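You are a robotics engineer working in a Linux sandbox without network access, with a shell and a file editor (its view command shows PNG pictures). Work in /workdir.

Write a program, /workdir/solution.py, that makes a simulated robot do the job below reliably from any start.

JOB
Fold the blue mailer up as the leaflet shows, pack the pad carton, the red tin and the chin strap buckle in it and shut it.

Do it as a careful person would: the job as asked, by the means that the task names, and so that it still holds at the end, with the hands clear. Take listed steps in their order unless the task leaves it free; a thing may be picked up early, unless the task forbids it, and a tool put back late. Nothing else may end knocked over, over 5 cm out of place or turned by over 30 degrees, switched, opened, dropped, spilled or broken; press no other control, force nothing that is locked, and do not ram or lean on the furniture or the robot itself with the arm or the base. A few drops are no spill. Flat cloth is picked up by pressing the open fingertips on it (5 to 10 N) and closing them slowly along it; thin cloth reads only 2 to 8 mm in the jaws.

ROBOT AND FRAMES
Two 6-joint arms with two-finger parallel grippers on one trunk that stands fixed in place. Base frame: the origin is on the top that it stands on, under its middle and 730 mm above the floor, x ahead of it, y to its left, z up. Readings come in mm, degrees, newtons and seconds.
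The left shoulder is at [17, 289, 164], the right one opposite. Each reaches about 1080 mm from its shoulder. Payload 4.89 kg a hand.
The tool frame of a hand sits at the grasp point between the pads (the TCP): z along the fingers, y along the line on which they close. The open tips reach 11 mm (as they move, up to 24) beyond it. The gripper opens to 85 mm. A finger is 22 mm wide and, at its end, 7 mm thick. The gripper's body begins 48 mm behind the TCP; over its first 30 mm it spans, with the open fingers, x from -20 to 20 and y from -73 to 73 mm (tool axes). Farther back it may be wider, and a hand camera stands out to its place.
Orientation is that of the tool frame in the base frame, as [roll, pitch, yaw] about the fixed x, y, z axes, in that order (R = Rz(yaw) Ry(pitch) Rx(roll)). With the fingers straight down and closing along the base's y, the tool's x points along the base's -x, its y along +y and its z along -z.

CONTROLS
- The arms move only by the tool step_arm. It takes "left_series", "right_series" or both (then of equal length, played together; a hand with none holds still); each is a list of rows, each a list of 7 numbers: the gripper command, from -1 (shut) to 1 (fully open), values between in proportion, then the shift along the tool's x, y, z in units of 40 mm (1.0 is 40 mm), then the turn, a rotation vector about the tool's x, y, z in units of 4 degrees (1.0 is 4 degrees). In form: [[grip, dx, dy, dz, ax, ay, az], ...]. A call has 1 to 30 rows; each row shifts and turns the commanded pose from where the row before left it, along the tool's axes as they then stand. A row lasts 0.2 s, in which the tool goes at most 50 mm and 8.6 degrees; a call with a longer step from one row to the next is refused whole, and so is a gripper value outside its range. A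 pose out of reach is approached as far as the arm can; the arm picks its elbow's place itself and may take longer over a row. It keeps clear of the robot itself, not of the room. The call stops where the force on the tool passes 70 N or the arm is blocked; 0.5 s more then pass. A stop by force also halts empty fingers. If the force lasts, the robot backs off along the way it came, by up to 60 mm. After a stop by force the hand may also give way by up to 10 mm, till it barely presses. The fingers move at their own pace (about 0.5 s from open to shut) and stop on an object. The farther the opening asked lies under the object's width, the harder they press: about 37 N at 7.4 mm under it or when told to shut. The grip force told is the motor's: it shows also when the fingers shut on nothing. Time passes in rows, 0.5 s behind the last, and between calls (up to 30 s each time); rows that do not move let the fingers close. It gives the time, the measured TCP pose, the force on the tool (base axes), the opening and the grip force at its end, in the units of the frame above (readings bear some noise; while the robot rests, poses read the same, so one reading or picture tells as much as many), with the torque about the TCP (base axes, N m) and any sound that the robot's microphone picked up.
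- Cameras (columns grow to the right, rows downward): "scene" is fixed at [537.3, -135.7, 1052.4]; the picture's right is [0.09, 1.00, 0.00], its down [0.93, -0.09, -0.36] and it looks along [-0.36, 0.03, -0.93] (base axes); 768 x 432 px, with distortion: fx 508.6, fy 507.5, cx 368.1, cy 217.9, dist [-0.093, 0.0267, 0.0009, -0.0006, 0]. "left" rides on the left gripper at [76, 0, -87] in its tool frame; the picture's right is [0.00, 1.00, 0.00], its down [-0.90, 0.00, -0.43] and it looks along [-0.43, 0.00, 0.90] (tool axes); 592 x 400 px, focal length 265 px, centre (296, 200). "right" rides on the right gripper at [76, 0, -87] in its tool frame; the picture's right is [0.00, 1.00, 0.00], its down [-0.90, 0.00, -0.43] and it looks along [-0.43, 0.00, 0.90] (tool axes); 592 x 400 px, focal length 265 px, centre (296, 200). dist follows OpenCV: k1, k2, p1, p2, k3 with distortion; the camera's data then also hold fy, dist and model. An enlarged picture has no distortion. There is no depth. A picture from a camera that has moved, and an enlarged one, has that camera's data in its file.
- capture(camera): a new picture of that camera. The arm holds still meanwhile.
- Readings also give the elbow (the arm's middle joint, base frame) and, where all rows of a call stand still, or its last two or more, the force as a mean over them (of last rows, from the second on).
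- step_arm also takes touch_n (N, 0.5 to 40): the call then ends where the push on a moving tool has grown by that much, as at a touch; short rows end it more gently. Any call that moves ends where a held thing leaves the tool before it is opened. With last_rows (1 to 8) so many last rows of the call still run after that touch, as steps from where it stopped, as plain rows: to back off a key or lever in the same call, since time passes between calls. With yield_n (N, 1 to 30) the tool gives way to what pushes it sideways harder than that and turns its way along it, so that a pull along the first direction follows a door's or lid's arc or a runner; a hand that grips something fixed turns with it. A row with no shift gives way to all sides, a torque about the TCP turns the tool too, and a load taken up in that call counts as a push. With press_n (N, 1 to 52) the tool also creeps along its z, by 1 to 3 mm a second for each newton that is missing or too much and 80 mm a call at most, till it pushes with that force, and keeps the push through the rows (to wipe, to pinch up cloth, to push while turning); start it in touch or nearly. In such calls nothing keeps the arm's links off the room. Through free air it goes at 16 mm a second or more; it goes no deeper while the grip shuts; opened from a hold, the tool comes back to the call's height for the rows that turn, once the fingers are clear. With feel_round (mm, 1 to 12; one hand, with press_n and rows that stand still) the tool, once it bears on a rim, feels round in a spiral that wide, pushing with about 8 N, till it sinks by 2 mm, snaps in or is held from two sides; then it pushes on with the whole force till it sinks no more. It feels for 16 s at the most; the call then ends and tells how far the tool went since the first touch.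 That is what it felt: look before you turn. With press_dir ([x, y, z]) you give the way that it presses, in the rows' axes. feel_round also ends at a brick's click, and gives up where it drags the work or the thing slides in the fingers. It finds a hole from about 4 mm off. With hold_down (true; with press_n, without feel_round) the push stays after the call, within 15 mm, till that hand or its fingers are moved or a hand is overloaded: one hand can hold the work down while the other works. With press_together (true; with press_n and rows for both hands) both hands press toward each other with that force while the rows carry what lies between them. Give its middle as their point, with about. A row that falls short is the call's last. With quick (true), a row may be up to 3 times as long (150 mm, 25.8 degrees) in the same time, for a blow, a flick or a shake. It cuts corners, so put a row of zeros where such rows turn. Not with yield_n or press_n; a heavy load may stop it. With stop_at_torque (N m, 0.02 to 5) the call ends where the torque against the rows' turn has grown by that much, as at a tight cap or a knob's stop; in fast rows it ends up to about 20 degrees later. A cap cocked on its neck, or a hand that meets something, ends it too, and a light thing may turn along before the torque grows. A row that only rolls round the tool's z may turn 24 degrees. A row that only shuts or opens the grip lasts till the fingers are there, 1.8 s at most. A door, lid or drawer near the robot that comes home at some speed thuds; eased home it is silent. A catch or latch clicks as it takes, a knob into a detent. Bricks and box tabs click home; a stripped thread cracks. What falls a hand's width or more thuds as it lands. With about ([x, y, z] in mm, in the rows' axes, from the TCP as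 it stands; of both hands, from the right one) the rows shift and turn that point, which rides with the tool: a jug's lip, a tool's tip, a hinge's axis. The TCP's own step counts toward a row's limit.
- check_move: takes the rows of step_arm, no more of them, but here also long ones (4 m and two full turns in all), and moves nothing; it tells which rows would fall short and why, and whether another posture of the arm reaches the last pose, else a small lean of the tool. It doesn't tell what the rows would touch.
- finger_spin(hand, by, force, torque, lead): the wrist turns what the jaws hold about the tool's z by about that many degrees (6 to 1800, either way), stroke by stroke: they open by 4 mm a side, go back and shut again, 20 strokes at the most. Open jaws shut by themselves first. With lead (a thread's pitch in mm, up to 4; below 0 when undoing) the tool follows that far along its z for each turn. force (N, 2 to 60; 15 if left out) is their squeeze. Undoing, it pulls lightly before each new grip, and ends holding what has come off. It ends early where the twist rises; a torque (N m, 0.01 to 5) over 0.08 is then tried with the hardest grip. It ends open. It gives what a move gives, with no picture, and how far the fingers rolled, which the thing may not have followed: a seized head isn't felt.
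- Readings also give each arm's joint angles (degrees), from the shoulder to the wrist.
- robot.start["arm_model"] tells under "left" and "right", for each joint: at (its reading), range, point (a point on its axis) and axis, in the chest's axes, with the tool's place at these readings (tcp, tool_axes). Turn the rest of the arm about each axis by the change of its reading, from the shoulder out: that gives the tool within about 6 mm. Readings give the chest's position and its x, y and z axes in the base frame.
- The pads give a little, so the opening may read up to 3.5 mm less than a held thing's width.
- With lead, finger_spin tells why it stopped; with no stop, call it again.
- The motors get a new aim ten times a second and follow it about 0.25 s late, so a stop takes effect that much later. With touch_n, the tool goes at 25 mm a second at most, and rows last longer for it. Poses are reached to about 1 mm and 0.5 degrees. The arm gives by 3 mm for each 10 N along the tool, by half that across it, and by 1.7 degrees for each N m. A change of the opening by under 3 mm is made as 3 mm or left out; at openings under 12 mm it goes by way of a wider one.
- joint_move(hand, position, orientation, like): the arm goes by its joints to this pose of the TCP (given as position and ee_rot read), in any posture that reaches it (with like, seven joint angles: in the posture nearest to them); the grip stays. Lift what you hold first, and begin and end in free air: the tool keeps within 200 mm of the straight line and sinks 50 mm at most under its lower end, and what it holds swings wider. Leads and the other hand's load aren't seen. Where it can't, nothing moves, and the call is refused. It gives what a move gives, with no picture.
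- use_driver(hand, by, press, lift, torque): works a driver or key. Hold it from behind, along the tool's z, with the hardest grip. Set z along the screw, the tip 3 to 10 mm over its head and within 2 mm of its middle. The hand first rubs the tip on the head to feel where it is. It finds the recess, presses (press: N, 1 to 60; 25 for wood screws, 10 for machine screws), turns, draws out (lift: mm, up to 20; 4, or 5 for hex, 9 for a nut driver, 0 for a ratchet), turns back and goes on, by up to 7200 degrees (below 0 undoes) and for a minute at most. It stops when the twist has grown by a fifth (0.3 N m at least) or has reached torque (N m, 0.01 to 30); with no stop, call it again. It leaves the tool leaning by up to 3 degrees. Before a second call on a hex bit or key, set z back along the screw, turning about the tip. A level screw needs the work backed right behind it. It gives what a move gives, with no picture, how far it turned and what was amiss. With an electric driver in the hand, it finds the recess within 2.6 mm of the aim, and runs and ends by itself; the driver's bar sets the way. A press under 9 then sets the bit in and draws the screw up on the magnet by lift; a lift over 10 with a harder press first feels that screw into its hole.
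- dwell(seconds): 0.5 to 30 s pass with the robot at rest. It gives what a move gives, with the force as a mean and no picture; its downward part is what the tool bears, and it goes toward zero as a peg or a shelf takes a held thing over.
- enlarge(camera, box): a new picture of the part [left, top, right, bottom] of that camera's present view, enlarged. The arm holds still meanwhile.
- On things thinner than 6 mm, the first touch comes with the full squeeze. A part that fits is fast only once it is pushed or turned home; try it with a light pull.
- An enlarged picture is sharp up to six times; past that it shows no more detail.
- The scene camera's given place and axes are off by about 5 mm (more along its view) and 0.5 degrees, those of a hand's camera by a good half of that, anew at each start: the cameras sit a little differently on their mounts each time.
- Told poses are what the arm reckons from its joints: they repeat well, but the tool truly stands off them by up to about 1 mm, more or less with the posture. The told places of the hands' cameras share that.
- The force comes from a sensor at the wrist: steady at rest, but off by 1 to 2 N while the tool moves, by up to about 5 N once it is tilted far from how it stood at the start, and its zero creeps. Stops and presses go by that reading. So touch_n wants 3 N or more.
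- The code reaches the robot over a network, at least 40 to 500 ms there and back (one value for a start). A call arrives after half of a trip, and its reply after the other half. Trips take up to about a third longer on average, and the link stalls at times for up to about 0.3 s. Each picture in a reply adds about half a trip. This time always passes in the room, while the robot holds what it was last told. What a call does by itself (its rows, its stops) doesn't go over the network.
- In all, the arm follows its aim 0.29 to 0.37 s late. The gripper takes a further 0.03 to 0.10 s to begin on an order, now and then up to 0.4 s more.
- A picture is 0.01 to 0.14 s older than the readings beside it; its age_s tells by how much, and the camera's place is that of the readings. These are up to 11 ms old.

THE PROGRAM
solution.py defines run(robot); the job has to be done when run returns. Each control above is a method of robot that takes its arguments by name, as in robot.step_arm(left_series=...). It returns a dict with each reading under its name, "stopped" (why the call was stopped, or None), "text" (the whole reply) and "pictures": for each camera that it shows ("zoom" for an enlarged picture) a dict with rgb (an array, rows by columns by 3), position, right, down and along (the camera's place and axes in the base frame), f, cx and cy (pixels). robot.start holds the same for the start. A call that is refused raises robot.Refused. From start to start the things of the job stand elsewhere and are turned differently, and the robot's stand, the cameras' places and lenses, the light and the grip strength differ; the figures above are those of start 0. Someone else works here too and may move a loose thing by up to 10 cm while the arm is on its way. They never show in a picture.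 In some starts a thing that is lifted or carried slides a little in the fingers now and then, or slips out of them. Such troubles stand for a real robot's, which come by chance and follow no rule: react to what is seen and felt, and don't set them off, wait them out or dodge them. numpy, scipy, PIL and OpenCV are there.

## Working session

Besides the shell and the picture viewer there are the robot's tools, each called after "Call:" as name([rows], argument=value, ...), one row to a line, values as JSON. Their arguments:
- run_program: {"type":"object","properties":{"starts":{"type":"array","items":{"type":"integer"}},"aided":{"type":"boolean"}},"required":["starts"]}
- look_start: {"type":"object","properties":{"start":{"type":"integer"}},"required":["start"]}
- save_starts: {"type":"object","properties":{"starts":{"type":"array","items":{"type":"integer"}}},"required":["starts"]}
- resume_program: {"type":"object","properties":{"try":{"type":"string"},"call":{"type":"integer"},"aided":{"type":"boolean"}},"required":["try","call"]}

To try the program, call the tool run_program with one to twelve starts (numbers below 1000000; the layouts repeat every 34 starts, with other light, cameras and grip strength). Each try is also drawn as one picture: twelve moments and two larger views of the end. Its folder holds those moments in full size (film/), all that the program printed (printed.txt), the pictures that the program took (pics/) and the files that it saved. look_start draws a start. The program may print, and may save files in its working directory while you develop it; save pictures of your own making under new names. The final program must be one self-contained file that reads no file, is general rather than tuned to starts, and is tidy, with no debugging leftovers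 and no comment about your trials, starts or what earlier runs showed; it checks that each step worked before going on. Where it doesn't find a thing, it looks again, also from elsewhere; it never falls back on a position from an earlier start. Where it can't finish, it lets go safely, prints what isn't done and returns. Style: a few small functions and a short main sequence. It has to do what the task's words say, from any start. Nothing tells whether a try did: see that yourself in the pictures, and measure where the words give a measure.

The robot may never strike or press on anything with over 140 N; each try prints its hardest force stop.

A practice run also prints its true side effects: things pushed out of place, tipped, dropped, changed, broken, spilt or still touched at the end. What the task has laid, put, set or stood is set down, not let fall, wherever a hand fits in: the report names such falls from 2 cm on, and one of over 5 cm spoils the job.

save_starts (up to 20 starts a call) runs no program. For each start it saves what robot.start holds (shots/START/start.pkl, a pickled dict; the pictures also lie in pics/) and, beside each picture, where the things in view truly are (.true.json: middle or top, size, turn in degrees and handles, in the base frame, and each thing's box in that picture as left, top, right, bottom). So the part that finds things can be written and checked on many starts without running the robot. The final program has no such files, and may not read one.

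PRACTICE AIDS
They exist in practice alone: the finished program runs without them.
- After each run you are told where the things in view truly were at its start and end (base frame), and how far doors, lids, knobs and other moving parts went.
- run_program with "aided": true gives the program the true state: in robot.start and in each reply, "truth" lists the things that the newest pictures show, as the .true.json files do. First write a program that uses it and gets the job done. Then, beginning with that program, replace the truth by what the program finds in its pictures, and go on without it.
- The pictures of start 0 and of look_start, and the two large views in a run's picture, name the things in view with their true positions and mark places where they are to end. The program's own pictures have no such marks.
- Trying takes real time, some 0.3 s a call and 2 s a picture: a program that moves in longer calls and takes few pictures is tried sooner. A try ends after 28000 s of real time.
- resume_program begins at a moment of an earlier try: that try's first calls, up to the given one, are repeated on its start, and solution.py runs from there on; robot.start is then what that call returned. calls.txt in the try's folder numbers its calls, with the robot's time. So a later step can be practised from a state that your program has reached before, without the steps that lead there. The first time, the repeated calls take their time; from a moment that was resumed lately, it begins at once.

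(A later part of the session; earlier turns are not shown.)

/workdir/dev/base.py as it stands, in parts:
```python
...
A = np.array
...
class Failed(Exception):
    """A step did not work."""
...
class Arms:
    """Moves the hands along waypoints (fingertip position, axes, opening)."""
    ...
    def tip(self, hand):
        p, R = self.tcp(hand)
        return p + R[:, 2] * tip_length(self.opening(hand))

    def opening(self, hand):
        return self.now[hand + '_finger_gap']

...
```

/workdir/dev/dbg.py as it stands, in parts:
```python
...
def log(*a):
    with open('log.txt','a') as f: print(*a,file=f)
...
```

```bash
cd /workdir; cat dev/main.py dev/lid.py dev/model.py dev/dbg.py; cat dev/b.sh dev/b2.sh dev/final.py
```

```text
def find_things(arms, box, items):
    for again in range(3):
        views = survey(arms, again)
        find_blank(box, views)
        _, agrees = fit(box, views, list(arms.mount.values()))
        log('survey',agrees.mean(),len(agrees),box.c,box.yaw,*arms.mount.values())
        if agrees.sum() > max(.45 * len(agrees), 100):
            box.place(box.c, wrap(box.yaw, 90))
            box.edge = find_edge(views)
            return [search(arms, box, item, views) for item in items]
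        for mount in arms.mount.values():
            mount[:] = 0
    raise Failed('the mailer is nowhere to be seen')


def fold(arms, box, action, side, angles):
    """Makes a fold, again if need be, till pictures show the creases at these angles."""
    for _ in range(3):
        attempt(arms, action, box, side)
        if persist(arms, folded, box, box.hand(side), angles):
            return
    raise Failed('the fold does not show')


def run(robot):
    robot=Spy(robot)
    arms, box = Arms(robot), Box()
    items = [Item('pad carton', 80, 48, (80, 48, 17), 'white', 'orange', (22, 0, 49)),
             Item('red tin', 44, 44, (44, 44, 17), 'red', 'red', (-25, 25, -52)),
             Item('chin strap buckle', 67, 37, (62, 30, 13), 'black', 'orange', (-11, -8, -11))]
    steps = [('finding the things', find_things, items),
             ('clearing the way', clear_way, items),
             ('raising the front wall', fold, raise_front, -1, {'front': 84, **pair('front ear', -9)}),
             ('raising the back wall', fold, raise_back, 1, {'back': 89, **pair('back ear', -19)}),
             *[('turning ears in', fold, fold_ears, side, {'front': 76, 'back': 79, **parts(EARS, side, 84)}) for side in (1, -1)],
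             ('rolling the right wall in', fold, fold_side, 1, {'front': 88, 'back': 88, **parts(EARS + ROLL, 1, 90)}),
             ('rolling the left wall in', fold, fold_side, -1, {'front': 90, 'back': 90, 'lid': -1, **parts(EARS + ROLL, -1, 90)}),
             *[(f'packing the {item.name}', pack, item, items[i + 1:]) for i, item in enumerate(items)],
             ('folding a wing', fold, fold_wing, -1, {('wing', -1): 91}),
             ('folding the tuck', fold, fold_tuck, 1, {'tuck': 67}),
             ('folding a wing', fold, fold_wing, 1, {('wing', 1): 91}),
             ('shutting the lid', fold, shut_lid, 1, {'front': 90, 'lid': 90, 'tuck': 90, **pair('wing', 90)})]
    for i, (name, step, *arguments) in enumerate(steps):
        try:
            log('==',name)
            step(arms, box, *arguments)
        except (Failed, robot.Refused) as error:
            recover(arms)
            print(f'Stopped: {error}. Not done:', ', '.join(name for name, *_ in steps[i:]))
            return
    for hand in HANDS:
        stand_off(arms, hand)
    print('The mailer is folded, packed and shut.')
    log('real',time.time()-robot.t0,arms.now['t'])


def lid_point(lid, tuck=0, reach=0, off=0):
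    """A point of the tuck, by the lid's angle from upright, the tuck's own and the way along and off it."""
    way = lambda angle: Z * cos(angle) - Y * sin(angle)
    return A([0, 58.3, 63.8]) + 110.8 * way(lid) + reach * way(lid + tuck) + off * way(lid + tuck - 90)


def present(arms, box, side):
    """One hand turns a side of the box to the other hand and holds the box there."""
    hand = box.hand(side)
    stand_off(arms, hand)
    turn_box(arms, box, other(hand), box.stand(lid=True), -58 if side > 0 else -128)
    arms.press(other(hand), -Z, 8, *[arms.here(other(hand))] * 5, hold_down=True)
    look(arms, box, hand)


def fold_tuck(arms, box, side):
    """Takes the tuck by its end and turns it over."""
    hand = box.hand(side)
    def at(angle, gap=0):
        return box.at(lid_point(-2, angle, 21) + side * 52 * X, rot(X, angle - 2) @ tool(-side * X * cos(18) - Z * sin(18), Z), gap)
    present(arms, box, side)
    travel(arms, hand, drawn_back(at(0, 30), 70), 240)
    arms.go(hand, at(0, 30), mm=20)
    arms.go(hand, at(0), at(0)); show(arms,box,'tuck gripped',hand[0])
    arms.go(hand, *[at(a) for a in range(10, 121, 10)], deg=5); show(arms,box,'tuck top',hand[0])
    arms.wait(3)
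    arms.go(hand, *[at(a) for a in range(110, 69, -10)], deg=5)
    arms.go(hand, *[at(70, 25)] * 3, drawn_back(at(70, 25), 110), mm=20)


def fold_wing(arms, box, side):
    """Sweeps a wing round with one finger and squeezes it against the lid, which the other backs."""
    hand, R = box.hand(side), tool(-side * X * cos(30) - Z * sin(30), Z)
    def at(out, ahead, gap=50):
        """The waypoint by the leading finger's pad, measured from the wing's crease."""
        return box.at(A([side * (82.4 + out), 60.5 - ahead + gap / 2, 120]) - 11 * R[:, 0], R, gap)
    arc = lambda a: at(40 * cos(a) + 1.5 * sin(a), 40 * sin(a) - 7.5 * (a < 90) - 1.5 * cos(a))
    present(arms, box, side)
    travel(arms, hand, at(36, -22), HIGH)
    arms.go(hand, *[arc(a) for a in (0, 15, 30, 45, 60, 70, 85, 95, 110, 125)], at(-42, 33, 38), mm=6); show(arms,box,'wing',hand[0])
    arms.go(hand, *[at(-42, 19, 20.5)] * 3)
    arms.wait(4); show(arms,box,'wing top',hand[0])
    arms.go(hand, at(-42, 33, 38), at(-42, 33, 38), arc(125), arc(110), at(15, 40), above(at(20, 40), 200), mm=12)


def shut_lid(arms, box, side):
    """One finger pushes the lid down while the other leads the tuck in behind the front wall."""
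    hand, R = box.hand(side), tool(-Z, side * X)
    def at(lid, tuck, behind, clear=0):
        rear, front = lid_point(lid, 0, -behind, 1.5), lid_point(lid, tuck, 28, 1.5)
        return box.at((rear + front) / 2 + side * 15 * X, tool(np.cross(X, front - rear), side * X), np.linalg.norm(front - rear) + clear)
    top = lambda lid: box.at(lid_point(lid, 0, -20, 1.5) + side * 15 * X - 25 * Y, R, 50)
    for wing in (-1, 1):
        if box.seen['wing', wing] < 86:
            fold_wing(arms, box, wing)
    stand_off(arms, hand)
    if abs(box.yaw + 76) > 5:
        turn_box(arms, box, other(hand), box.stand(lid=True), -76)
    look(arms, box, other(hand))
    hold(arms, other(hand), box.at([-side * 98, -15, 70], lean(-side * X, 18, -side * X)), 35); show(arms,box,'ridge held')
    look(arms, box, hand)
    if min(box.seen['wing', wing] for wing in (-1, 1)) < 86:
        raise Failed('a wing stands out')
    travel(arms, hand, drawn_back(at(-2, 67, 12, 14), 25), 240)
    arms.go(hand, drawn_back(at(-2, 67, 12, 14), 3), mm=6); show(arms,box,'over',hand[0])
    way = ((5, 70, 12), (15, 72, 14), (30, 80, 18), (42, 92, 22), (52, 106, 26), (58, 114, 28), (64, 112, 26), (69, 107, 23), (73, 101, 20))
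    box.angles = {**box.angles, 'lid': 13}
    if arms.go(hand, *[at(*p) for p in way], top(73), top(80), top(87), mm=5, deg=4, touch_n=14):
        raise Failed('the lid meets something')
    show(arms,box,'down',hand[0])
    arms.go(hand, above(top(87), 110))
    arms.go(hand, *[box.at([side * 15, -42, z], R) for z in (110, 110, 76)], mm=10)
    for newtons in (6, 12):
        arms.press(hand, -Z, newtons, *[arms.here(hand)] * 10); show(arms,box,'pressed',hand[0])
    leave(arms, hand, 15 * Z, 70 * Z)


def blank():
    """The flat mailer's panels as name: (parent, outline); an outline's last side is its crease."""
    both = lambda half: half + [(-u, v) for u, v in half[::-1]]
    panels = {'base': (None, both([(93.3, -56.5), (93.3, 56.5)])),
              'front': ('base', both([(-90, -56.5), (-90, -119)])),
              'back': ('base', both([(90, 56.5), (90, 118.7)])),
              'lid': ('back', both([(82.4, 118.7), (82.4, 229.5)])),
              'tuck': ('lid', both([(78, 229.5), (78, 264), (75, 275), (67, 283), (56, 286)]))}
    ear = [(90, 60), (143, 60), (143, 99.5), (118, 114.5), (90, 116)]
    wing = [(82.4 + p, 118.7 + s) for p, s in ((0, 3), (15, 8), (30, 19), (42, 33), (54, 50), (54, 84.5), (0, 103.5))]
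    for side in (-1, 1):
        half = {'front ear': ('front', [(u, -v) for u, v in ear[::-1]]), 'back ear': ('back', ear), 'wing': ('lid', wing),
                'outer': ('base', [(93.3, -58), (156.3, -58), (156.3, 58), (93.3, 58)]),
                'ridge': (('outer', side), [(156.3, -54), (163.2, -54), (163.2, 54), (156.3, 54)]),
                'inner': (('ridge', side), [(163.2, -54), (225, -51), (225, 51), (163.2, 54)])}
        panels.update({(name, side): (parent, [(side * u, v) for u, v in outline[::side]]) for name, (parent, outline) in half.items()})
    return {name: (parent, A([(u, v, 1.5) for u, v in outline])) for name, (parent, outline) in panels.items()}


def slab(outline):
    """A panel as a solid: its planes' normals and offsets, and which of them are blue rather than cut."""
    ends = np.roll(outline, -1, 0)
    normals = A([unit(np.cross(side, Z)) for side in ends - outline])
    beside = ((outline + ends) / 2 + normals)[:, :2]
    joined = [any(cv2.pointPolygonTest(o[:, :2].astype('f4'), tuple(p), False) > 0 for _, o in PANELS.values()) for p in beside]
    return np.vstack([normals, Z, -Z]), A([*np.sum(normals * outline, 1), 3, 0]), A(joined + [True, True])


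def rims():
    """Points along the sides of both faces of all panels, with the side's direction and the panel's number."""
    found = []
    for number, (_, outline) in enumerate(PANELS.values()):
        for a, b in zip(outline, np.roll(outline, -1, 0)):
            n = int(np.linalg.norm(b - a) / 7)
            found += [[*a + (b - a) * (i + .5) / n + face * Z, *unit(b - a), number] for i in range(n) for face in (-1.5, 1.5)]
    found = A(found)
    return found[:, :3], found[:, 3:6], found[:, 6].astype(int)


PANELS = blank()
SLABS = [slab(outline) for _, outline in PANELS.values()]
RIM, ALONG, OWNER = rims()
EARS, ROLL = ('front ear', 'back ear'), ('outer', 'ridge', 'inner')


def parts(names, side, angle):
    return {(name, side): angle for name in names}


def pair(name, angle):
    return {(name, side): angle for side in (-1, 1)}


def frames(centre, yaw, angles):
    """The panels' turns and shifts from the flat blank's frame to the base frame."""
    out = {None: (rot(Z, yaw), A([centre[0], centre[1], 0.]))}
    for name, (parent, outline) in PANELS.items():
        R, t = out[parent]
        turn = rot(outline[-1] - outline[0], -angles.get(name, 0))
        out[name] = R @ turn, t + R @ (outline[0] - turn @ outline[0])
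    return [A([out[name][i] for name in PANELS]) for i in (0, 1)]


def outlines(centre, yaw, angles):
    return [outline @ R.T + t for (_, outline), R, t in zip(PANELS.values(), *frames(centre, yaw, angles))]


def rim_points(box, shift=0, angles=None):
    Rs, ts = frames(box.c, box.yaw, angles or box.angles)
    return np.einsum('nij,nj->ni', Rs[OWNER], RIM + shift) + ts[OWNER]

# ---------------- development helpers
import time,json
np.set_printoptions(suppress=True,precision=1,linewidth=200)
def log(*a):
    with open('log.txt','a') as f: print(*a,file=f)
def fm(v): return '['+' '.join(f'{x:.1f}' for x in v)+']'
def short(n):
    n=n[12:]
    for a,b in(('left ','l'),('right ','r'),('front ear','FE'),('back ear','BE'),('outer wall','O'),('wall top','T'),('inner wall','I'),('lid wing','W'),('front wall','F'),('back wall','B')): n=n.replace(a,b)
    return n
class Spy:
    def __init__(s,robot):
        s.r=robot; s.start=robot.start; s.Refused=robot.Refused; s.T={}; s.n=0; s.note(robot.start); s.t0=time.time()
    def note(s,r):
        s.last=r.get('truth') or []
        for t in s.last:
            o=s.T.get(t['name'])
            if o and not t['name'].startswith('blue mailer ') and np.linalg.norm(A(o['centre'])-t['centre'])>6: log('  MOVED',s.n,t['name'],o['centre'],o.get('yaw'),'->',t['centre'],t.get('yaw'),t.get('tilt'))
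            s.T[t['name']]=t
    def __getattr__(s,k):
        def f(**kw):
            r=getattr(s.r,k)(**kw); s.n+=1; s.note(r)
            if k in('capture','enlarge') and s.last:
                with open('truth.txt','a') as fh: print(json.dumps([s.n,s.last]),file=fh)
            if r.get('stopped') and 'as was asked' not in r['stopped']: log('  STOP',s.n,r['stopped'][:140])
            if r.get('heard'): log('  HEARD',s.n,r['heard'])
            for l in r['text'].split('\n'):
                if l and k!='check_move' and l.split(':')[0].strip() not in r and not l.startswith('stopped') and k not in('capture','enlarge') or 'sound' in l or 'out of reach' in l: log('  NOTE',s.n,l[:200])
            return r
        return f
    def parts(s):
        o=[];m=''
        for t in s.last:
            if t['name']=='blue mailer': m=f"M{fm(t['centre'])} {t['yaw']} tilt {t['tilt']}"
            elif t['name'].startswith('blue') and 'now' in t and abs(t['now'])>.6: o.append(f"{short(t['name'])}={t['now']:.0f}")
        return m+' '+' '.join(sorted(o))
_print=print
def print(*a,**k):
    _print(*a,**k)
    if not k: log('PRINT',*a)
def lookinfo(arms,box,hand,moved,angles=None,before=None):
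    m=[t for t in arms.robot.last if t['name']=='blue mailer']; e=''
    if m: m=m[0]; e=f"err {fm(box.c[:2]-m['centre'][:2])} {wrap(2*(box.yaw-m['yaw']))/2:.1f}"
    else: e=f'{fm(box.c[:2])} {box.yaw:.1f}'
    if angles:
        after=box.angles; P=rim_points(box); o=[]
        for n in angles:
            box.angles={**after,n:after[n]+30}; ch=(np.linalg.norm(rim_points(box)-P,axis=1)>10)[box.numbers]
            if ch.any(): o.append(f"{n if isinstance(n,str) else ''.join(w[0] for w in n[0].split())}={box.seen[n]:.0f}:{box.agrees[ch].sum()}/{ch.sum()}")
        box.angles=after; e+=' '+' '.join(o)
    log(f"#{arms.robot.n} {'CHECK' if angles else 'LOOK'} {hand[0]} t={arms.now['t']:.0f} mv {moved and round(moved,1)} {box.agrees.mean():.2f}/{len(box.agrees)} {e} |",arms.robot.parts())
def show(arms,box,tag,hs='lr'):
    log(f"#{arms.robot.n} {tag} t={arms.now['t']:.0f}",*[f"{h[0]}{fm(box.R.T@(arms.tip(h)-box.c))} F{fm(box.R.T@A(arms.now[h+'_contact_force']))} g{arms.now[h+'_finger_gap']:.1f}" for h in HANDS if h[0] in hs],'|',arms.robot.parts())
def snap(arms,box,cam='scene',P=(0,20,50),w=260):
    rb=arms.robot
    if cam=='scene':
        if not hasattr(box,'cam'): box.cam=rb.start.get('pictures',{}).get('scene') or rb.capture(camera='scene')['pictures']['scene']
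        p=box.cam; d=box.c+box.R@A(P,float)-p['position']; z=d@p['along']
        u,v=p['cx']+p['f']*(d@p['right'])/z,p['cy']+p['f']*(d@p['down'])/z
        hh=w*432/768; l=int(max(0,min(768-w,u-w/2))); t=int(max(0,min(432-hh,v-hh/2)))
        rb.enlarge(camera='scene',box=[l,t,int(l+w),int(t+hh)])
    else: rb.capture(camera=cam)
    log(f'#{rb.n} snap',rb.parts())
def true_frame(arms,box):
    rb=arms.robot
    if not any(t['name']=='blue mailer' for t in rb.last): rb.capture(camera='scene')
    m=rb.T['blue mailer']; box.c=A([*m['centre'][:2],0.]); yaw=m['yaw']
    if abs((yaw-box.yaw+180)%360-180)>90: yaw+=180
    box.place(box.c,yaw)
def angs(arms,*names):
    P={short(p['name']):p['now'] for p in arms.robot.last if 'now' in p and p['name'].startswith('blue')}
    return ' '.join(f'{k}={P[k]:.1f}' for k in names if k in P)
def resumed(robot):
    robot=Spy(robot); arms=Arms(robot); box=Box(); box.place((0,0),-72); true_frame(arms,box); box.edge=400 if box.c[0]>300 else 350
    arms.gap={h:arms.gap[h]*(arms.gap[h]>10) for h in HANDS}
    return arms,box
def state(arms,box,hand,*names):
    log(arms.robot.n,f"t={arms.now['t']:.0f}",fm(box.R.T@(arms.tip(hand)-box.c)),'F',fm(box.R.T@A(arms.now[hand+'_contact_force'])),'g',arms.opening(hand),angs(arms,*names))
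#!/bin/bash
cd /workdir/dev; cat base.py model.py see.py items.py fold.py lid.py dbg.py $1.py > /workdir/solution.py; python3 -m py_compile /workdir/solution.py
#!/bin/bash
cd /workdir/dev; cat base.py model.py see.py items.py fold.py lid.py dbg.py main.py $1.py > /workdir/solution.py; python3 -m py_compile /workdir/solution.py
"""builds the final solution.py without any development helpers"""
import re,py_compile
D='/workdir/dev/'
HEAD='''"""Folds the mailer as its leaflet shows, packs the three items and shuts it.

Lengths are in mm, angles in degrees. The box is tracked by fitting a model of its panels to the hand
cameras' pictures; every fold and every packed item is confirmed in a picture before the next step.
"""
'''
parts=[('base','Moving the arms'),('model','The model of the mailer'),('see','Seeing'),('fold','Folding'),('items','Handling the items'),('lid','Shutting the lid'),('main','The job')]
out=HEAD
for name,title in parts:
    s=open(D+name+'.py').read()
    s=re.sub(r'; (show|state|log)\(arms,box.*','',s)
    s=re.sub(r'(?m)^ *(show|state|log|lookinfo)\(.*\n','',s).replace('    robot=Spy(robot)\n','').strip('\n')+'\n'
    mark=f'# ---- {title}\n\n'
    out+=s.replace('def unit(',mark+'def unit(') if name=='base' else '\n\n'+mark+s
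assert not re.search(r'\b(show|log|lookinfo|Spy|state)\(|truth',out)
open('/workdir/solution.py','w').write(out); py_compile.compile('/workdir/solution.py',doraise=True)
print(out.count('\n'),'lines')
```

View /workdir/runs/059_start129/film.png

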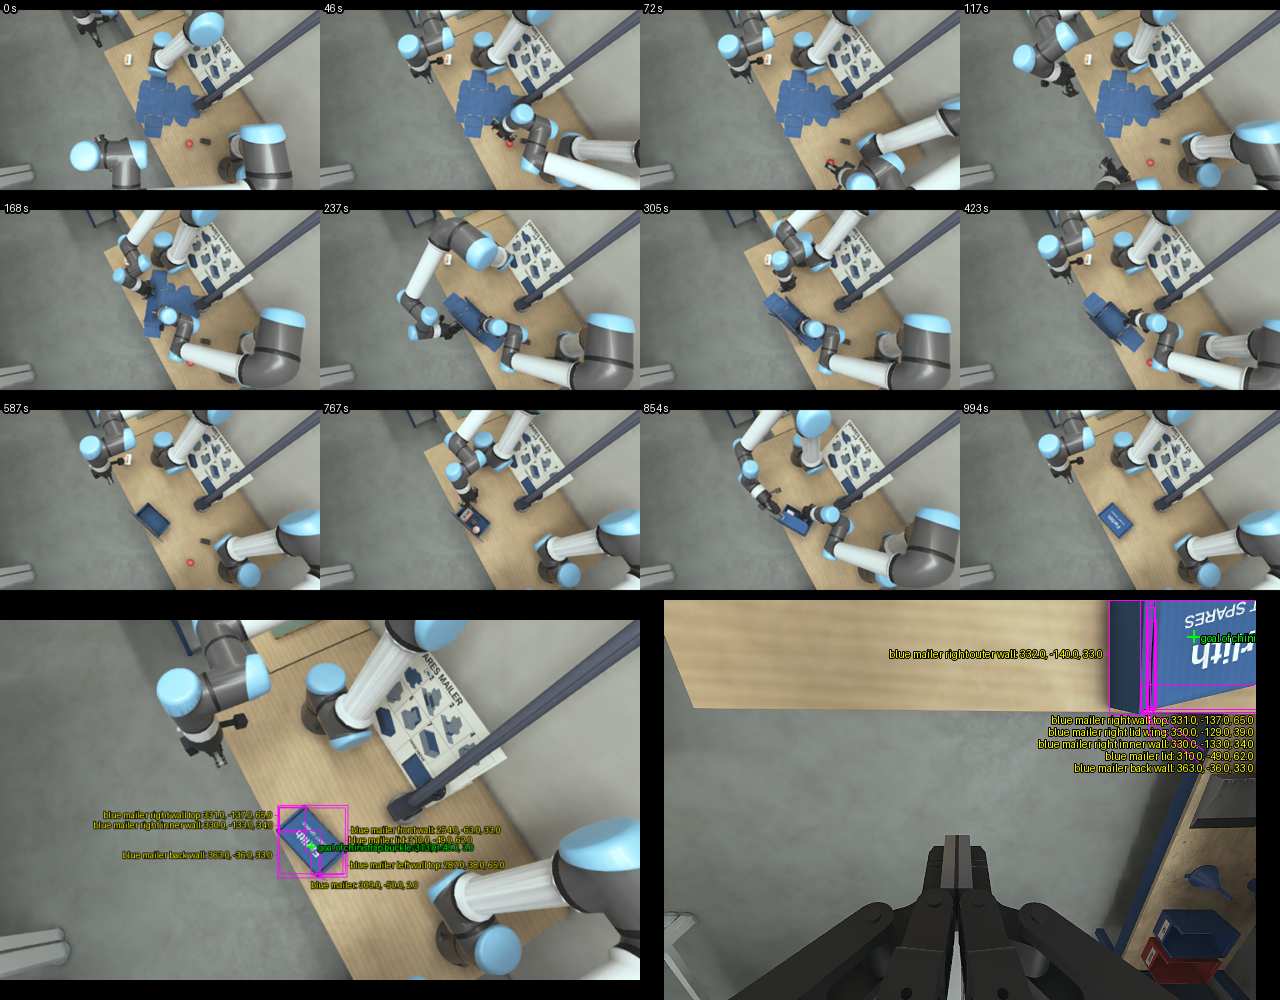

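```bash
cd /workdir; sed -n 30,110p runs/059_start129/calls.txt | awk '{printf "%s %s %s | ", $1,$2,$4} END{print ""}'; ls runs/059_start129/pics | head -60; cat dev/dry.py; cat dev/kin.py
```

```text
30 64.6 step_arm | 31 65.7 step_arm | 32 67.4 step_arm | 33 69.5 step_arm | 34 72.0 step_arm | 35 74.1 step_arm | 36 78.8 step_arm | 37 83.7 step_arm | 38 83.7 capture | 39 89.5 step_arm | 40 93.0 step_arm | 41 93.0 capture | 42 96.5 step_arm | 43 96.6 capture | 44 99.9 step_arm | 45 100.0 capture | 46 103.1 step_arm | 47 103.1 capture | 48 106.7 step_arm | 49 106.7 capture | 50 110.2 step_arm | 51 110.3 capture | 52 113.6 step_arm | 53 113.7 capture | 54 116.8 step_arm | 55 116.8 capture | 56 122.3 step_arm | 57 126.3 step_arm | 58 127.6 step_arm | 59 129.3 step_arm | 60 134.2 step_arm | 61 134.2 capture | 62 140.9 step_arm | 63 142.1 step_arm | 64 144.3 step_arm | 65 145.3 step_arm | 66 147.4 step_arm | 67 149.1 step_arm | 68 150.7 step_arm | 69 152.4 step_arm | 70 154.1 step_arm | 71 155.8 step_arm | 72 157.2 step_arm | 73 158.3 step_arm | 74 159.6 step_arm | 75 160.8 step_arm | 76 162.5 step_arm | 77 164.4 step_arm | 78 168.2 step_arm | 79 173.8 dwell | 80 176.4 step_arm | 81 177.3 step_arm | 82 179.1 step_arm | 83 180.9 step_arm | 84 182.0 step_arm | 85 183.8 step_arm | 86 187.9 step_arm | 87 192.8 step_arm | 88 192.8 capture | 89 197.4 step_arm | 90 198.7 step_arm | 91 200.0 step_arm | 92 201.2 step_arm | 93 207.9 step_arm | 94 209.2 step_arm | 95 211.5 step_arm | 96 212.9 step_arm | 97 216.4 step_arm | 98 216.5 capture | 99 220.1 step_arm | 100 224.2 step_arm | 101 225.5 step_arm | 102 227.1 step_arm | 103 233.0 step_arm | 104 237.3 step_arm | 105 239.8 dwell | 106 243.1 step_arm | 107 244.2 step_arm | 108 246.4 step_arm | 109 247.7 step_arm | 110 249.4 step_arm | 
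000_left.json
000_left.png
000_right.json
000_right.png
000_scene.json
000_scene.png
004_left.json
004_left.png
006_left.json
006_left.png
009_left.json
009_left.png
011_left.json
011_left.png
014_right.json
014_right.png
016_right.json
016_right.png
019_right.json
019_right.png
021_right.json
021_right.png
030_left.json
030_left.png
049_right.json
049_right.png
053_left.json
053_left.png
056_left.json
056_left.png
058_left.json
058_left.png
061_left.json
061_left.png
063_right.json
063_right.png
066_right.json
066_right.png
068_right.json
068_right.png
071_right.json
071_right.png
079_right.json
079_right.png
112_right.json
112_right.png
124_right.json
124_right.png
152_right.json
152_right.png
158_right.json
158_right.png
183_right.json
183_right.png
189_left.json
189_left.png
213_left.json
213_left.png
224_right.json
224_right.png
"""kinematic dry run: python3 dev/dry.py start [start...]"""
import sys,pickle,json,os,importlib,traceback,numpy as np
sys.path[:0]=['/workdir','/workdir/dev']; os.chdir('/workdir/tmp')
from kin import *
from scipy.spatial.transform import Rotation as Rot
E=float(os.environ.get('EDGE',350))
LIM=A([[-170,170],[-95,112],[2,164],[-66,273],[-170,170],[-175,175]])
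class Fake:
    class Refused(Exception): pass
    def __init__(s,n):
        s.start=pickle.load(open(f'/workdir/shots/{n}/start.pkl','rb')); s.start['truth']=[t for c in('left','right','scene') for t in json.load(open(f'/workdir/shots/{n}/pics/000_{c}.true.json'))['things']]
        s.P={h:(A(s.start[h+'_position'],float),Rot.from_euler('xyz',s.start[h+'_ee_rot'],degrees=True).as_matrix()) for h in('left','right')}
        s.g={h:85 for h in s.P}; s.t=0; s.n=0; s.bad={}; s.q={}
        x=380; s.vice=[(A([x-85,428,216.]),A([x+85,428,216.]),10),(A([x,420,216.]),A([x,500,216.]),20),(A([x-50,510,240.]),A([x+50,510,240.]),35),(A([x-110,500,150.]),A([x+400,500,150.]),25)]
        s.vice=[(a+[E-350,dy,0],b+[E-350,dy,0],r) for a,b,r in s.vice for dy in(0,-50)]
    def reply(s):
        r={'t':s.t,'stopped':None,'text':'','pictures':s.start['pictures']}; s.n+=1
        for h,(p,R) in s.P.items(): r.update({h+'_position':p,h+'_ee_rot':Rot.from_matrix(R).as_euler('xyz',degrees=True),h+'_finger_gap':max(s.g[h],2.7),h+'_contact_force':[0,0,0],h+'_finger_force':0})
        return r
    def warn(s,k,v):
        st=[f for f in traceback.extract_stack() if f.filename.endswith('solution.py') and f.name not in('f','move','go','press','fold','move_item','attempt','persist','<lambda>')]
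        key=('>'.join(f'{f.name}:{f.lineno}' for f in st[:3]),k)
        s.bad[key]=min(v,s.bad.get(key,1e9))
    def check(s):
        C={}
        for h,(p,R) in s.P.items():
            o=ik(h,p,R)
            if o is None: s.warn(h+' unreachable',-1); continue
            q,c=o; m=np.minimum(q-LIM[:,0],LIM[:,1]-q); m[4]=min(m[4],q[4]-12,168-q[4])
            if h in s.q and abs(q-s.q[h]).max()>40: s.warn(h+' jump',-abs(q-s.q[h]).max())
            s.q[h]=q
            if m.min()<5: s.warn(f'{h} q{m.argmin()+1}',m.min())
            hc=handcaps(p,R); C[h]=c+hc
            for nm,d,lim in zip(('self','room','','wall','bend','straight','roll'),s.S.terms(h,(p+R[:,2]*24,R,0),E),(12,0,-999,0,8,0,0)):
                if d<lim: s.warn(f'{h} {nm}',d)
            d=clear(C[h][2:],s.vice)
            if d[0]<12: s.warn(f'{h} vice {d[1:]}',d[0])
            bx=min(min(a[0],b[0])-r for a,b,r in C[h])
            if bx<E-675: s.warn(f'{h} back',bx-(E-700))
            if getattr(s,'box',None) is not None and s.box.angles.get('back'):
                P=s.S.rim_points(s.box)[::2]; P=P[P[:,2]>40]
                for j in (4,5,6,7,8,10,11):
                    a,b,r=C[h][j]; v=b-a; u=np.clip((P-a)@v/(v@v),0,1)[:,None]; dd=np.linalg.norm(P-a-u*v,axis=1).min()-r
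                    if dd<8 and os.environ.get('BOX'): s.warn(f'{h} box{j}',dd)
            d=clear(C[h][2:],POLE)
            if d[0]<25: s.warn(f'{h} pole {d[1:]}',d[0])
        if len(C)==2:
            d=clear(C['left'][2:],C['right'][2:])
            if d[0]<25: s.warn(f'arms {d[1:]}',d[0])
    def step_arm(s,left_series=None,right_series=None,**kw):
        S={h:v for h,v in(('left',left_series),('right',right_series)) if v}; n=max(map(len,S.values())); assert n<=30
        for i in range(n):
            for h,rows in S.items():
                r=A(rows[i]); p,R=s.P[h]
                if np.linalg.norm(r[1:4])*40>50 or np.linalg.norm(r[4:])*4>8.6: s.warn('row too long',-1)
                s.P[h]=p+R@r[1:4]*40,R@Rot.from_rotvec(r[4:]*4,degrees=True).as_matrix(); s.g[h]=(r[0]+1)*42.5; s.g[h]+=8*(round(s.g[h]) in(39,35,28,71,58))
            if i%2==0 or i==n-1: s.check()
        s.t+=n*.2+.8; return s.reply()
    def dwell(s,seconds): s.t+=seconds+.3; return s.reply()
    def capture(s,**k): return s.reply()
    enlarge=capture
if __name__=='__main__':
    import solution as S
    sys.path[:0]=['/workdir/tmp']; from g1 import layouts
    import inspect; exec(inspect.getsource(S.elbow_room).replace('def elbow_room','def terms').replace('return min(','return ('),S.__dict__)
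    L=layouts(); E400={2,4,8,10,13,14,16,19,23,25,28,32,33}; S.log=lambda *a:0
    for n in map(int,sys.argv[1:]):
        E=400 if n in E400 else 350; T=L[n]; f=Fake(n); f.S=S; m=T['blue mailer']
        pos={k:[A(t['centre'][:2]),t['yaw']] for k,t in T.items() if 'yaw' in t and 'centre' in t}
        pos.setdefault('red tin',[A([150.,250]),0]); pos.setdefault('chin strap buckle',[A([60.,220]),0])
        S.picture=lambda a,h:0; S.fit=lambda *a,**k:(0,np.ones(200,bool)); S.refit=lambda b,v:(setattr(b,'seen',b.angles),setattr(b,'agrees',np.ones(9)),0)[2]; S.stands=lambda *a:True; S.lookinfo=lambda *a:0; S.print=lambda *a:('folded, packed' in a[0]) or print(*a); S.find_edge=lambda v:E
        S.find_blank=lambda box,v:(box.place(m['centre'],m['yaw']),setattr(f,'box',box))[1]; f.S=S
        cur=[None]
        def locate(v,it,area,e): cur[0]=it; return 1,*pos[it.name]
        S.locate=locate
        if not hasattr(S,'_sd'): S._sd=S.set_down
        def sd(arms,hand,width,play,*poses):
            p=pos[cur[0].name]; p[0]=poses[-1][:2]; p[1]+=poses[-1][3]-poses[0][3]; return S._sd(arms,hand,width,play,*poses)
        S.set_down=sd; S.holding=lambda *a:True
        if hasattr(S,'dry_patch'): S.dry_patch()
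        S.run(f); print('start',n,'t',round(f.t),'calls',f.n)
        B={}
        for (w,k),v in f.bad.items():
            k=k.split(' (')[0],w.split('>')[1].split(':')[0] if '>' in w else w
            if v<B.get(k,(1e9,))[0]: B[k]=(v,w)
        for k,(v,w) in B.items():
            if not(k[0].endswith(('self','q3','pole','vice','room','bend','wall')) and k[1] in('pack','clear_way')): print('  ',k[0],round(v),w)
import numpy as np
A=np.array
def ik(hand,p,R,flip=False):
    """points of the arm (base frame) and its joint angles for a TCP pose, None if out of reach"""
    s=1 if hand=='right' else -1
    b=A([60.,-420*s,164.]); w=p-R[:,2]*242; d=w-b; r=np.hypot(d[0],d[1])
    if r<135: return None
    az=np.arctan2(d[1],d[0])-s*np.arcsin(134/r)
    e=A([np.cos(az),np.sin(az),0]); n=s*A([-np.sin(az),np.cos(az),0]); up=A([0,0,1.])
    k=np.cross(n,R[:,2])*(-s); 
    if np.linalg.norm(k)<1e-6: return None
    k=k/np.linalg.norm(k)*(-1 if flip else 1)
    w1=w-100*k; x,z=(w1-b)@e,w1[2]-164; D=np.hypot(x,z)
    c=(D*D-425**2-392.2**2)/(2*425*392.2)
    if abs(c)>1: return None
    q3=np.arccos(c); q2=np.arctan2(x,z)-np.arctan2(392.2*np.sin(q3),425+392.2*c)
    el=b+425*(np.sin(q2)*e+np.cos(q2)*up)
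    q4=np.degrees(q2+q3+np.arctan2(k@up,k@e)); q4=(q4+80)%360-80
    q5=np.degrees(np.arccos(np.clip(R[:,2]@n,-1,1)))*(-1 if flip else 1)
    q6=np.degrees(np.arctan2(R[:,1]@k,-R[:,0]@k))*s
    q=A([np.degrees(az)*s,np.degrees(q2),np.degrees(q3),q4,q5,q6])
    caps=[(b-[0,0,150],b+[0,0,10],66),(b,b+150*n,62),(b+138*n,el+138*n,52),(el+150*n,el+5*n,62),(el+7*n,w1-127*n,44),
          (w1-162*n,w1-70*n,42),(w1-20*k,w1+40*k,42),(w-20*R[:,2],p-R[:,2]*105,42)]
    return q,caps
def segdist(a,b,c,d):
    t=np.linspace(0,1,12)[:,None]; P=a+(b-a)*t; v=d-c
    u=np.clip((P-c)@v/(v@v),0,1)[:,None]; return np.linalg.norm(P-c-u*v,axis=1).min()
def handcaps(p,R):
    L=lambda *x:p+R@A(x,float)
    return [(L(0,-48,-68),L(0,48,-68),20),(L(0,0,-50),L(0,0,10),16),(L(40,0,-120),L(78,0,-92),18),(L(-48,0,-130),L(-48,0,-110),20)]
POLE=[(A([0,0,0.]),A([0,0,60.]),55),(A([0,0,0.]),A([0,0,1000.]),22)]
def clear(c1,c2):
    return min((segdist(a,b,c,d)-r-s,i,j) for i,(a,b,r) in enumerate(c1) for j,(c,d,s) in enumerate(c2))
if __name__=='__main__':
    from scipy.spatial.transform import Rotation as Rot
    np.set_printoptions(suppress=True,precision=1)
    for h,p,e,q in [('left',[287.8,118.2,171.1],[-150,.1,174.2],[10.7,-25.5,141.5,118.9,60.1,5.6]),('right',[424.4,-20.1,170.4],[150,.1,173.9],[21.2,2.4,124.3,141.6,63.7,30.7]),('left',[548.7,116.8,269.4],[180,0,180],[18.3,10,90.5,100.5,90,18.3])]:
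        print(ik(h,A(p),Rot.from_euler('xyz',e,degrees=True).as_matrix())[0],q)
```

```bash
cd /workdir; cat dev/see.py
```

```text
def ramp(value, zero, one):
    return np.clip((value - zero) / (one - zero), 0, 1)


class View:
    """A hand camera's picture. The mount's error, a shift (mm) and a turn (degrees), is shared by a hand's pictures."""

    def __init__(self, picture, gap, mount):
        self.rgb = cv2.GaussianBlur(picture['rgb'].astype('f4'), (0, 0), .6)
        self.position, self.f, self.middle = A(picture['position']), picture['f'], A([picture['cx'], picture['cy']]) - .5
        self.axes, self.mount = A([picture[way] for way in ('right', 'down', 'along')]).T, mount
        row, column = np.indices(self.rgb.shape[:2])
        aside = np.abs(column - self.middle[0])
        self.clear = ((row < 218 + .42 * np.maximum(aside - 110, 0)) | (aside < gap - 18) & (row < 300)).astype('f4')
        red, green, blue = np.moveaxis(self.rgb + 4, 2, 0)
        self.cool, warm, light = (blue - red) / (blue + red), (red - green) / (red + green), red + green + blue
        wood = ((self.cool < -.04) & (self.cool > -.33) & (light > 120)).astype('f4') + 1e-3
        local = lambda image: cv2.blur(image * wood, (151, 151)) / cv2.blur(wood, (151, 151))
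        tint, light, yellow = self.cool - local(self.cool), light / local(light), (green - blue) / (green + blue)
        self.blue = ramp(self.cool, .13, .21)
        self.red = ramp(warm, .05, .1) * ramp(warm - 1.5 * yellow, .04, .12)
        self.orange = ramp(tint, -.08, -.16) * ramp(warm - local(warm), .04, .1) * (1 - self.red)
        self.white = np.maximum(self.orange, ramp(tint, .025, .06) * ramp(light, .45, .65) * (1 - self.blue))
        self.black = np.maximum(self.orange, ramp(tint, .02, .07) * ramp(light, .95, .72) * (1 - self.blue))

    def eye(self):
        return self.position + self.axes @ self.mount[:3]

    def turn(self):
        return self.axes @ Rotation.from_rotvec(self.mount[3:], degrees=True).as_matrix()

    def pixels(self, points):
        d = (points - self.eye()) @ self.turn()
        return self.middle + self.f * d[..., :2] / np.maximum(d[..., 2:], 1)

    def rays(self, pixels):
        return np.insert((pixels - self.middle) / self.f, 2, 1, axis=-1) @ self.turn().T

    def read(self, image, pixels):
        return cv2.remap(image.astype('f4'), pixels.astype('f4'), None, cv2.INTER_LINEAR)

    def plan(self, image, grid):
        """An image of this view laid on a grid of points, and where it is seen at all."""
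        pixels = self.pixels(grid)
        return self.read(image, pixels), self.read(self.clear, pixels) > .99

    def shadow(self, points, z):
        """The places at height z that these points hide."""
        eye = self.eye()
        return eye + (points - eye) * (eye[2] - z) / np.maximum(eye[2] - points[:, 2:], 60)


def grid(x0, x1, y0, y1, z, step):
    x, y = np.meshgrid(np.arange(x0, x1, step), np.arange(y0, y1, step))
    return np.dstack([x, y, x * 0 + z])


def match(shade, points, shapes, yaws, ring, weight=1):
    """Score, place and yaw at which the shapes cover the shade best, with none of it in a ring round them."""
    step, found = points[0, 1, 0] - points[0, 0, 0], []
    for yaw in yaws:
        polygons = [polygon[:, :2] / step for polygon in shapes(yaw)]
        size = int(max(np.abs(polygon).max() for polygon in polygons) + ring / step + 2)
        inside = np.zeros((2 * size + 1,) * 2, np.uint8)
        for polygon in polygons:
            cv2.fillConvexPoly(inside, cv2.convexHull(np.round((polygon + size) * 16).astype(np.int32)), 1, shift=4)
        around = (cv2.distanceTransform(1 - inside, cv2.DIST_L2, 3) <= ring / step) & (inside == 0)
        kernel = cv2.GaussianBlur((inside / inside.sum() - around / around.sum()).astype('f4'), (0, 0), 1.5)
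        _, score, _, (i, j) = cv2.minMaxLoc(cv2.filter2D(shade.astype('f4'), -1, kernel) * weight)
        found.append((score, yaw, points[j, i, :2]))
    score, yaw, place = max(found, key=lambda entry: entry[0])
    return score, place, yaw


def mosaic(views, shade, points):
    """The mean of the views' shades on the grid; a neutral value where none sees it."""
    plans = [view.plan(shade(view), points) for view in views]
    return (sum(plan * seen for plan, seen in plans) + .003) / (sum(seen for _, seen in plans) + .01)


def render(view, pixels, box):
    """The number of the panel that should show at each pixel, and whether it is blue there."""
    rays = view.rays(pixels)
    depth, panel, blue = (np.full(rays.shape[:-1], nothing) for nothing in (np.inf, -1, False))
    for number, ((normals, offsets, printed), R, t) in enumerate(zip(SLABS, *frames(box.c, box.yaw, box.angles))):
        slope = rays @ R @ normals.T + 1e-12
        reach = (offsets - normals @ ((view.eye() - t) @ R)) / slope
        enter = np.where(slope < 0, reach, 0)
        hit = enter.max(-1) < np.minimum(np.where(slope > 0, reach, np.inf).min(-1), depth)
        depth[hit], panel[hit], blue[hit] = enter[hit].max(-1), number, printed[enter[hit].argmax(-1)]
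    return panel, blue


def visible_rim(view, box):
    """The rim points at which the blue should end in a view: their numbers, their pixels and the ways out there."""
    pixels, ahead = view.pixels(rim_points(box)), view.pixels(rim_points(box, ALONG))
    out = (ahead - pixels)[:, ::-1] * [1, -1] / (np.linalg.norm(ahead - pixels, axis=1, keepdims=True) + 1e-9)
    panel, blue = render(view, pixels[:, None] + out[:, None] * [[-3], [-.3], [.3], [3]], box)
    flip = ~blue[:, 1]
    out[flip], blue[flip] = -out[flip], blue[flip, ::-1]
    good = blue[:, 0] & blue[:, 1] & ~blue[:, 2] & (panel[:, 1:3] == OWNER[:, None]).any(1)
    good &= (view.read(view.clear, pixels[:, None] + out[:, None] * [[-4], [4]]) > .99).all(1)
    return np.flatnonzero(good), pixels[good], out[good]


def rim_offsets(view, pixels, out, reach):
    """How far out from each pixel the nearest end of the blue lies; nan where there is none within reach."""
    if not len(pixels):
        return np.zeros(0)
    offsets = np.arange(-reach - 2, reach + 2.1, .5)
    line = pixels[:, None] + out[:, None] * offsets[:, None]
    blue = view.read(view.blue, line) > .5
    drop = np.maximum(-np.gradient(view.read(view.rgb[..., 2] - view.rgb[..., 0], line), axis=1), 0) ** 2
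    ends = blue[:, :-4] & blue[:, 2:-2] & blue[:, 3:-1] & ~blue[:, 4:]
    nearest = np.where(ends, np.abs(offsets[4:]), 99).argmin(1)
    drop *= np.abs(offsets - offsets[4:][nearest, None]) < 2.1
    return np.where(ends.any(1), drop @ offsets / (drop.sum(1) + 1e-6), np.nan)


def fit(box, views, mounts=(), reaches=(12, 8, 5, 3, 2)):
    """Fits the box's place, its loose creases (those not at 0 or 90) and the mounts given to the edges seen.
    Gives the numbers of the rim points that should show and whether they do."""
    names = [name for name in box.angles if box.angles[name] % 90]
    x = start = np.hstack([box.c[:2], box.yaw, [box.angles[name] for name in names], *mounts])
    sure = np.hstack([[.03] * 3, [.15] * len(names), [.3, .3, .3, 2, 2, 2] * len(mounts)])
    def misses(x):
        box.place(x[:2], x[2])
        box.angles.update(zip(names, x[3:]))
        for mount, values in zip(mounts, x[3 + len(names):].reshape(-1, 6)):
            mount[:] = values
        points = rim_points(box)
        return np.hstack([np.sum((view.pixels(points[numbers]) - pixels) * out, 1) - offset
                          for view, (numbers, pixels, out), offset in zip(views, marks, offsets)])
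    def costs(x):
        miss = np.nan_to_num(misses(x)) * 3 / reach
        return np.hstack([np.sign(miss) * np.sqrt(np.log1p(miss ** 2)), (x - start) * sure])
    for reach in reaches:
        marks = [visible_rim(view, box) for view in views]
        offsets = [rim_offsets(view, pixels, out, reach) for view, (_, pixels, out) in zip(views, marks)]
        x = least_squares(costs, x, max_nfev=12).x
        agrees = np.abs(misses(x)) < 1.5
    return np.hstack([numbers for numbers, _, _ in marks]), agrees


def picture(arms, hand):
    return View(arms.robot.capture(camera=hand)['pictures'][hand], arms.opening(hand), arms.mount[hand])


def survey(arms, again=0):
    """Pictures of the whole table from both hands, each from several sides; from other places each time again."""
    arms.move({hand: [above(arms.here(hand), 380), (A([430, SIGN[hand] * 250 - 40, 380]), DOWN, 85)] for hand in HANDS})
    views = []
    for hand, sign in SIGN.items():
        for x, y, z, heading, tilt in ((290, 190, 300, -90, 15), (310, 60, 180, 180, 0), (260, 60, 250, 90, 0), (400, 220, 330, 15, 20)):
            pose = grip((x + 12 * again, sign * (y - 15 * again) - 40, max(z, 280) if again else z, sign * heading, tilt), 85)
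            arms.go(hand, pose, pose)
            views.append(picture(arms, hand))
    return views


def cover_blue(box, view):
    """Moves the box to where its silhouette roughly covers the blue in a view."""
    gain = cv2.resize((view.blue - .5) * view.clear, None, fx=.25, fy=.25, interpolation=cv2.INTER_AREA)
    def loss(x):
        covered = np.zeros(gain.shape, np.uint8)
        for outline in outlines(x[:2], x[2], box.angles):
            cv2.fillConvexPoly(covered, np.int32(view.pixels(outline) * 4), 1, shift=4)
        return -gain[covered > 0].sum()
    x = A([*box.c[:2], box.yaw])
    for size in (1, .4):
        x = minimize(loss, x, method='Nelder-Mead', options={'initial_simplex': x + size * np.eye(4, 3) * [50, 50, 20], 'xatol': .5, 'fatol': 9}).x
    box.place(x[:2], x[2])


def refit(box, view):
    """Fits the box to one view, from afar if need be; gives how far it has moved, or None if it does not show."""
    centre, yaw, angles = box.c, box.yaw, box.angles
    for afar in (False, True):
        if afar:
            cover_blue(box, view)
        box.angles = dict(angles)
        box.numbers, box.agrees = fit(box, [view])
        box.seen, box.angles = box.angles, angles
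        if box.agrees.sum() > max(.4 * len(box.agrees), 25):
            return np.linalg.norm(box.c - centre) + 2 * abs(box.yaw - yaw)
        box.place(centre, yaw)


def view_box(arms, box, hand, v, z, tilt=0):
    """A picture of the box from above. The other hand stands off unless it is holding the box."""
    if other(hand) not in arms.pressed:
        stand_off(arms, other(hand))
    rise(arms, hand)
    pose = roomiest(hand, box, [box.at([box.side(hand) * 60, v - back, z], lean(Y, tilt, rot(Z, turn) @ -Y), 85)
                                for back in (0, 35, 70, 110) for turn in (0, -20, 20)], 5)
    arms.go(hand, pose, pose)
    return picture(arms, hand)


def look(arms, box, hand):
    """Fits the box anew and gives the picture. Fails if the box is being held in a wrong place."""
    for v, up in ((25, 0), (25, 0), (0, 60), (45, 40), (25, 0)):
        view = view_box(arms, box, hand, v, HIGH + up)
        moved = refit(box, view)
        lookinfo(arms,box,hand,moved)
        if moved is not None and moved < 20:
            return view
        if moved is not None and other(hand) in arms.pressed:
            break
    raise Failed('the mailer is not where it should be')


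def stands(box, name):
    """Whether the last fit found a crease at its angle, and the edges of the panels that it carries."""
    turned = rim_points(box, angles={**box.angles, name: box.angles[name] + 30})
    agrees = box.agrees[np.linalg.norm(turned - rim_points(box), axis=1)[box.numbers] > 10]
    return abs(box.seen[name] - box.angles[name]) < 15 and (len(agrees) < 6 or agrees.mean() > .55)


def folded(arms, box, hand, angles):
    """Whether a picture shows the creases at these angles; if so, the box takes them over."""
    stand_off(arms, hand)
    stand_off(arms, other(hand))
    centre, yaw, before = box.c, box.yaw, box.angles
    for pose in ((110, 200, 35), (90, 220, 25)) if angles.get('lid') == 90 else ((25, HIGH), (45, HIGH + 30)):
        view = view_box(arms, box, hand, *pose)
        box.angles = {**before, **angles}
        moved = refit(box, view)
        lookinfo(arms,box,hand,moved,angles,before)
        if moved is not None and box.agrees.mean() > .65 and all(stands(box, name) for name in angles if angles[name] > 0):
            return True
        box.angles = before
        box.place(centre, yaw)
    look(arms, box, hand)
    return False


def find_blank(box, views):
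    points = grid(-250, 560, -550, 500, 3, 5)
    score, place, yaw = match(mosaic(views, lambda view: view.blue, points), points,
                              lambda yaw: outlines((0, 0), yaw, {}), range(0, 360, 3), 20)
    box.place(place, yaw)
    return score


def find_edge(views):
    """The x of the table's far edge."""
    points = grid(280, 500, -400, 400, 0, 2)
    cool = mosaic(views, lambda view: np.minimum(view.cool, .08), points)
    return points[0, np.median(cool[:, 6:] - cool[:, :-6], 0).argmax() + 3, 0]
```

```bash
cd /workdir; cat > dev/e15.py <<'EOF'

def fold(*a):
    raise Failed('harness end')
_move=Arms.move
def move(self,ways,*a,**k):
    try:
        return _move(self,ways,*a,**k)
    finally:
        for h in ways: log('   mv',self.robot.n,h[0],f"t={self.now['t']:.0f}",self.tip(h),A(self.now[h+'_ee_rot']),'F',A(self.now[h+'_contact_force']),'q',A(self.now[h+'_joint angles']),'el',A(self.now[h+'_elbow']),'g',self.opening(h))
Arms.move=move
EOF
dev/b2.sh e15
```

```text
(no output)
```

Call:
run_program(starts=[129], aided=true)

```text
start 129: the program ran to its end; ended at 78 s after 35 calls; force stops 0; side effects: none; picture: runs/060_start129/film.png
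truly, at the start (base frame, mm): blue mailer middle [246.0, -157.0, 2.0], turned 55.0 degrees; pad carton middle [273.0, -511.0, 9.0], turned -122.0 degrees; blue mailer inside top [242.0, -155.0, 3.0], turned 55.0 degrees; red tin middle [198.0, 167.0, 9.0], turned 121.0 degrees; chin strap buckle middle [104.0, 205.0, 8.0], turned -42.0 degrees; blue mailer right inner wall middle [358.0, 2.0, 2.0], turned to 0.0 degrees (shut 90.0, open 0.0); blue mailer right front ear middle [383.0, -113.0, 2.0], turned to -0.0 degrees (shut 90.0, open 0.0); blue mailer right wall top middle [338.0, -26.0, 2.0], turned to 0.0 degrees (shut 90.0, open 0.0); blue mailer right outer wall middle [318.0, -55.0, 2.0], turned to -0.0 degrees (shut 90.0, open 0.0); blue mailer left front ear middle [250.0, -301.0, 2.0], turned to -0.0 degrees (shut 90.0, open 0.0)
truly, at the end (base frame, mm): blue mailer middle [246.0, -157.0, 2.0], turned 55.0 degrees; pad carton middle [273.0, -511.0, 9.0], turned -122.0 degrees; blue mailer inside top [242.0, -155.0, 3.0], turned 55.0 degrees; red tin middle [245.0, 260.0, 9.0], turned 151.0 degrees; chin strap buckle middle [104.0, 205.0, 8.0], turned -42.0 degrees; blue mailer right lid wing middle [163.0, 30.0, 2.0], turned to 0.0 degrees (shut 90.0, open 0.0); blue mailer right back ear middle [241.0, -13.0, 2.0], turned to 0.0 degrees (shut 90.0, open 0.0); blue mailer right inner wall middle [358.0, 2.0, 2.0], turned to 0.0 degrees (shut 90.0, open 0.0); blue mailer right wall top middle [338.0, -26.0, 2.0], turned to 0.0 degrees (shut 90.0, open 0.0); blue mailer right outer wall middle [318.0, -55.0, 2.0], turned to -0.0 degrees (shut 90.0, open 0.0); blue mailer front wall middle [317.0, -208.0, 2.0], turned to 0.0 degrees (shut 90.0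, open 0.0); blue mailer lid middle [103.0, -57.0, 2.0], turned to -0.0 degrees (shut 90.0, open 0.0); blue mailer back wall middle [174.0, -106.0, 2.0], turned to -0.0 degrees (shut 90.0, open 0.0); blue mailer left front ear middle [250.0, -301.0, 2.0], turned to -0.0 degrees (shut 90.0, open 0.0); blue mailer tuck flap middle [35.0, -9.0, 2.0], turned to -0.0 degrees (shut 90.0, open 0.0); blue mailer right front ear middle [383.0, -113.0, 2.0], turned to -0.0 degrees (shut 90.0, open 0.0)
truly, parts that move: blue mailer right inner wall turns from 90 (shut) to 0 (open) degrees: 0 at the start, 0 to 0 on the way, 0 at the end; blue mailer right front ear turns from 90 (shut) to 0 (open) degrees: -0 at the start, -0 to -0 on the way, -0 at the end; blue mailer right wall top turns from 90 (shut) to 0 (open) degrees: 0 at the start, 0 to 0 on the way, 0 at the end; blue mailer right outer wall turns from 90 (shut) to 0 (open) degrees: -0 at the start, -0 to -0 on the way, -0 at the end; blue mailer left front ear turns from 90 (shut) to 0 (open) degrees: -0 at the start, -0 to -0 on the way, -0 at the end; blue mailer front wall turns from 90 (shut) to 0 (open) degrees: 0 at the start, 0 to 0 on the way, 0 at the end; blue mailer right back ear turns from 90 (shut) to 0 (open) degrees: 0 at the start, 0 to 0 on the way, 0 at the end; blue mailer right lid wing turns from 90 (shut) to 0 (open) degrees: 0 at the start, 0 to 0 on the way, 0 at the end
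Stopped: harness end. Not done: raising the front wall, raising the back wall, turning ears in, turning ears in, rolling the right wall in, rolling the left wall in, packing the pad carton, packing the red tin, packing the chin strap buckle, folding a wing, folding the tuck, folding a wing, shutting the lid
```

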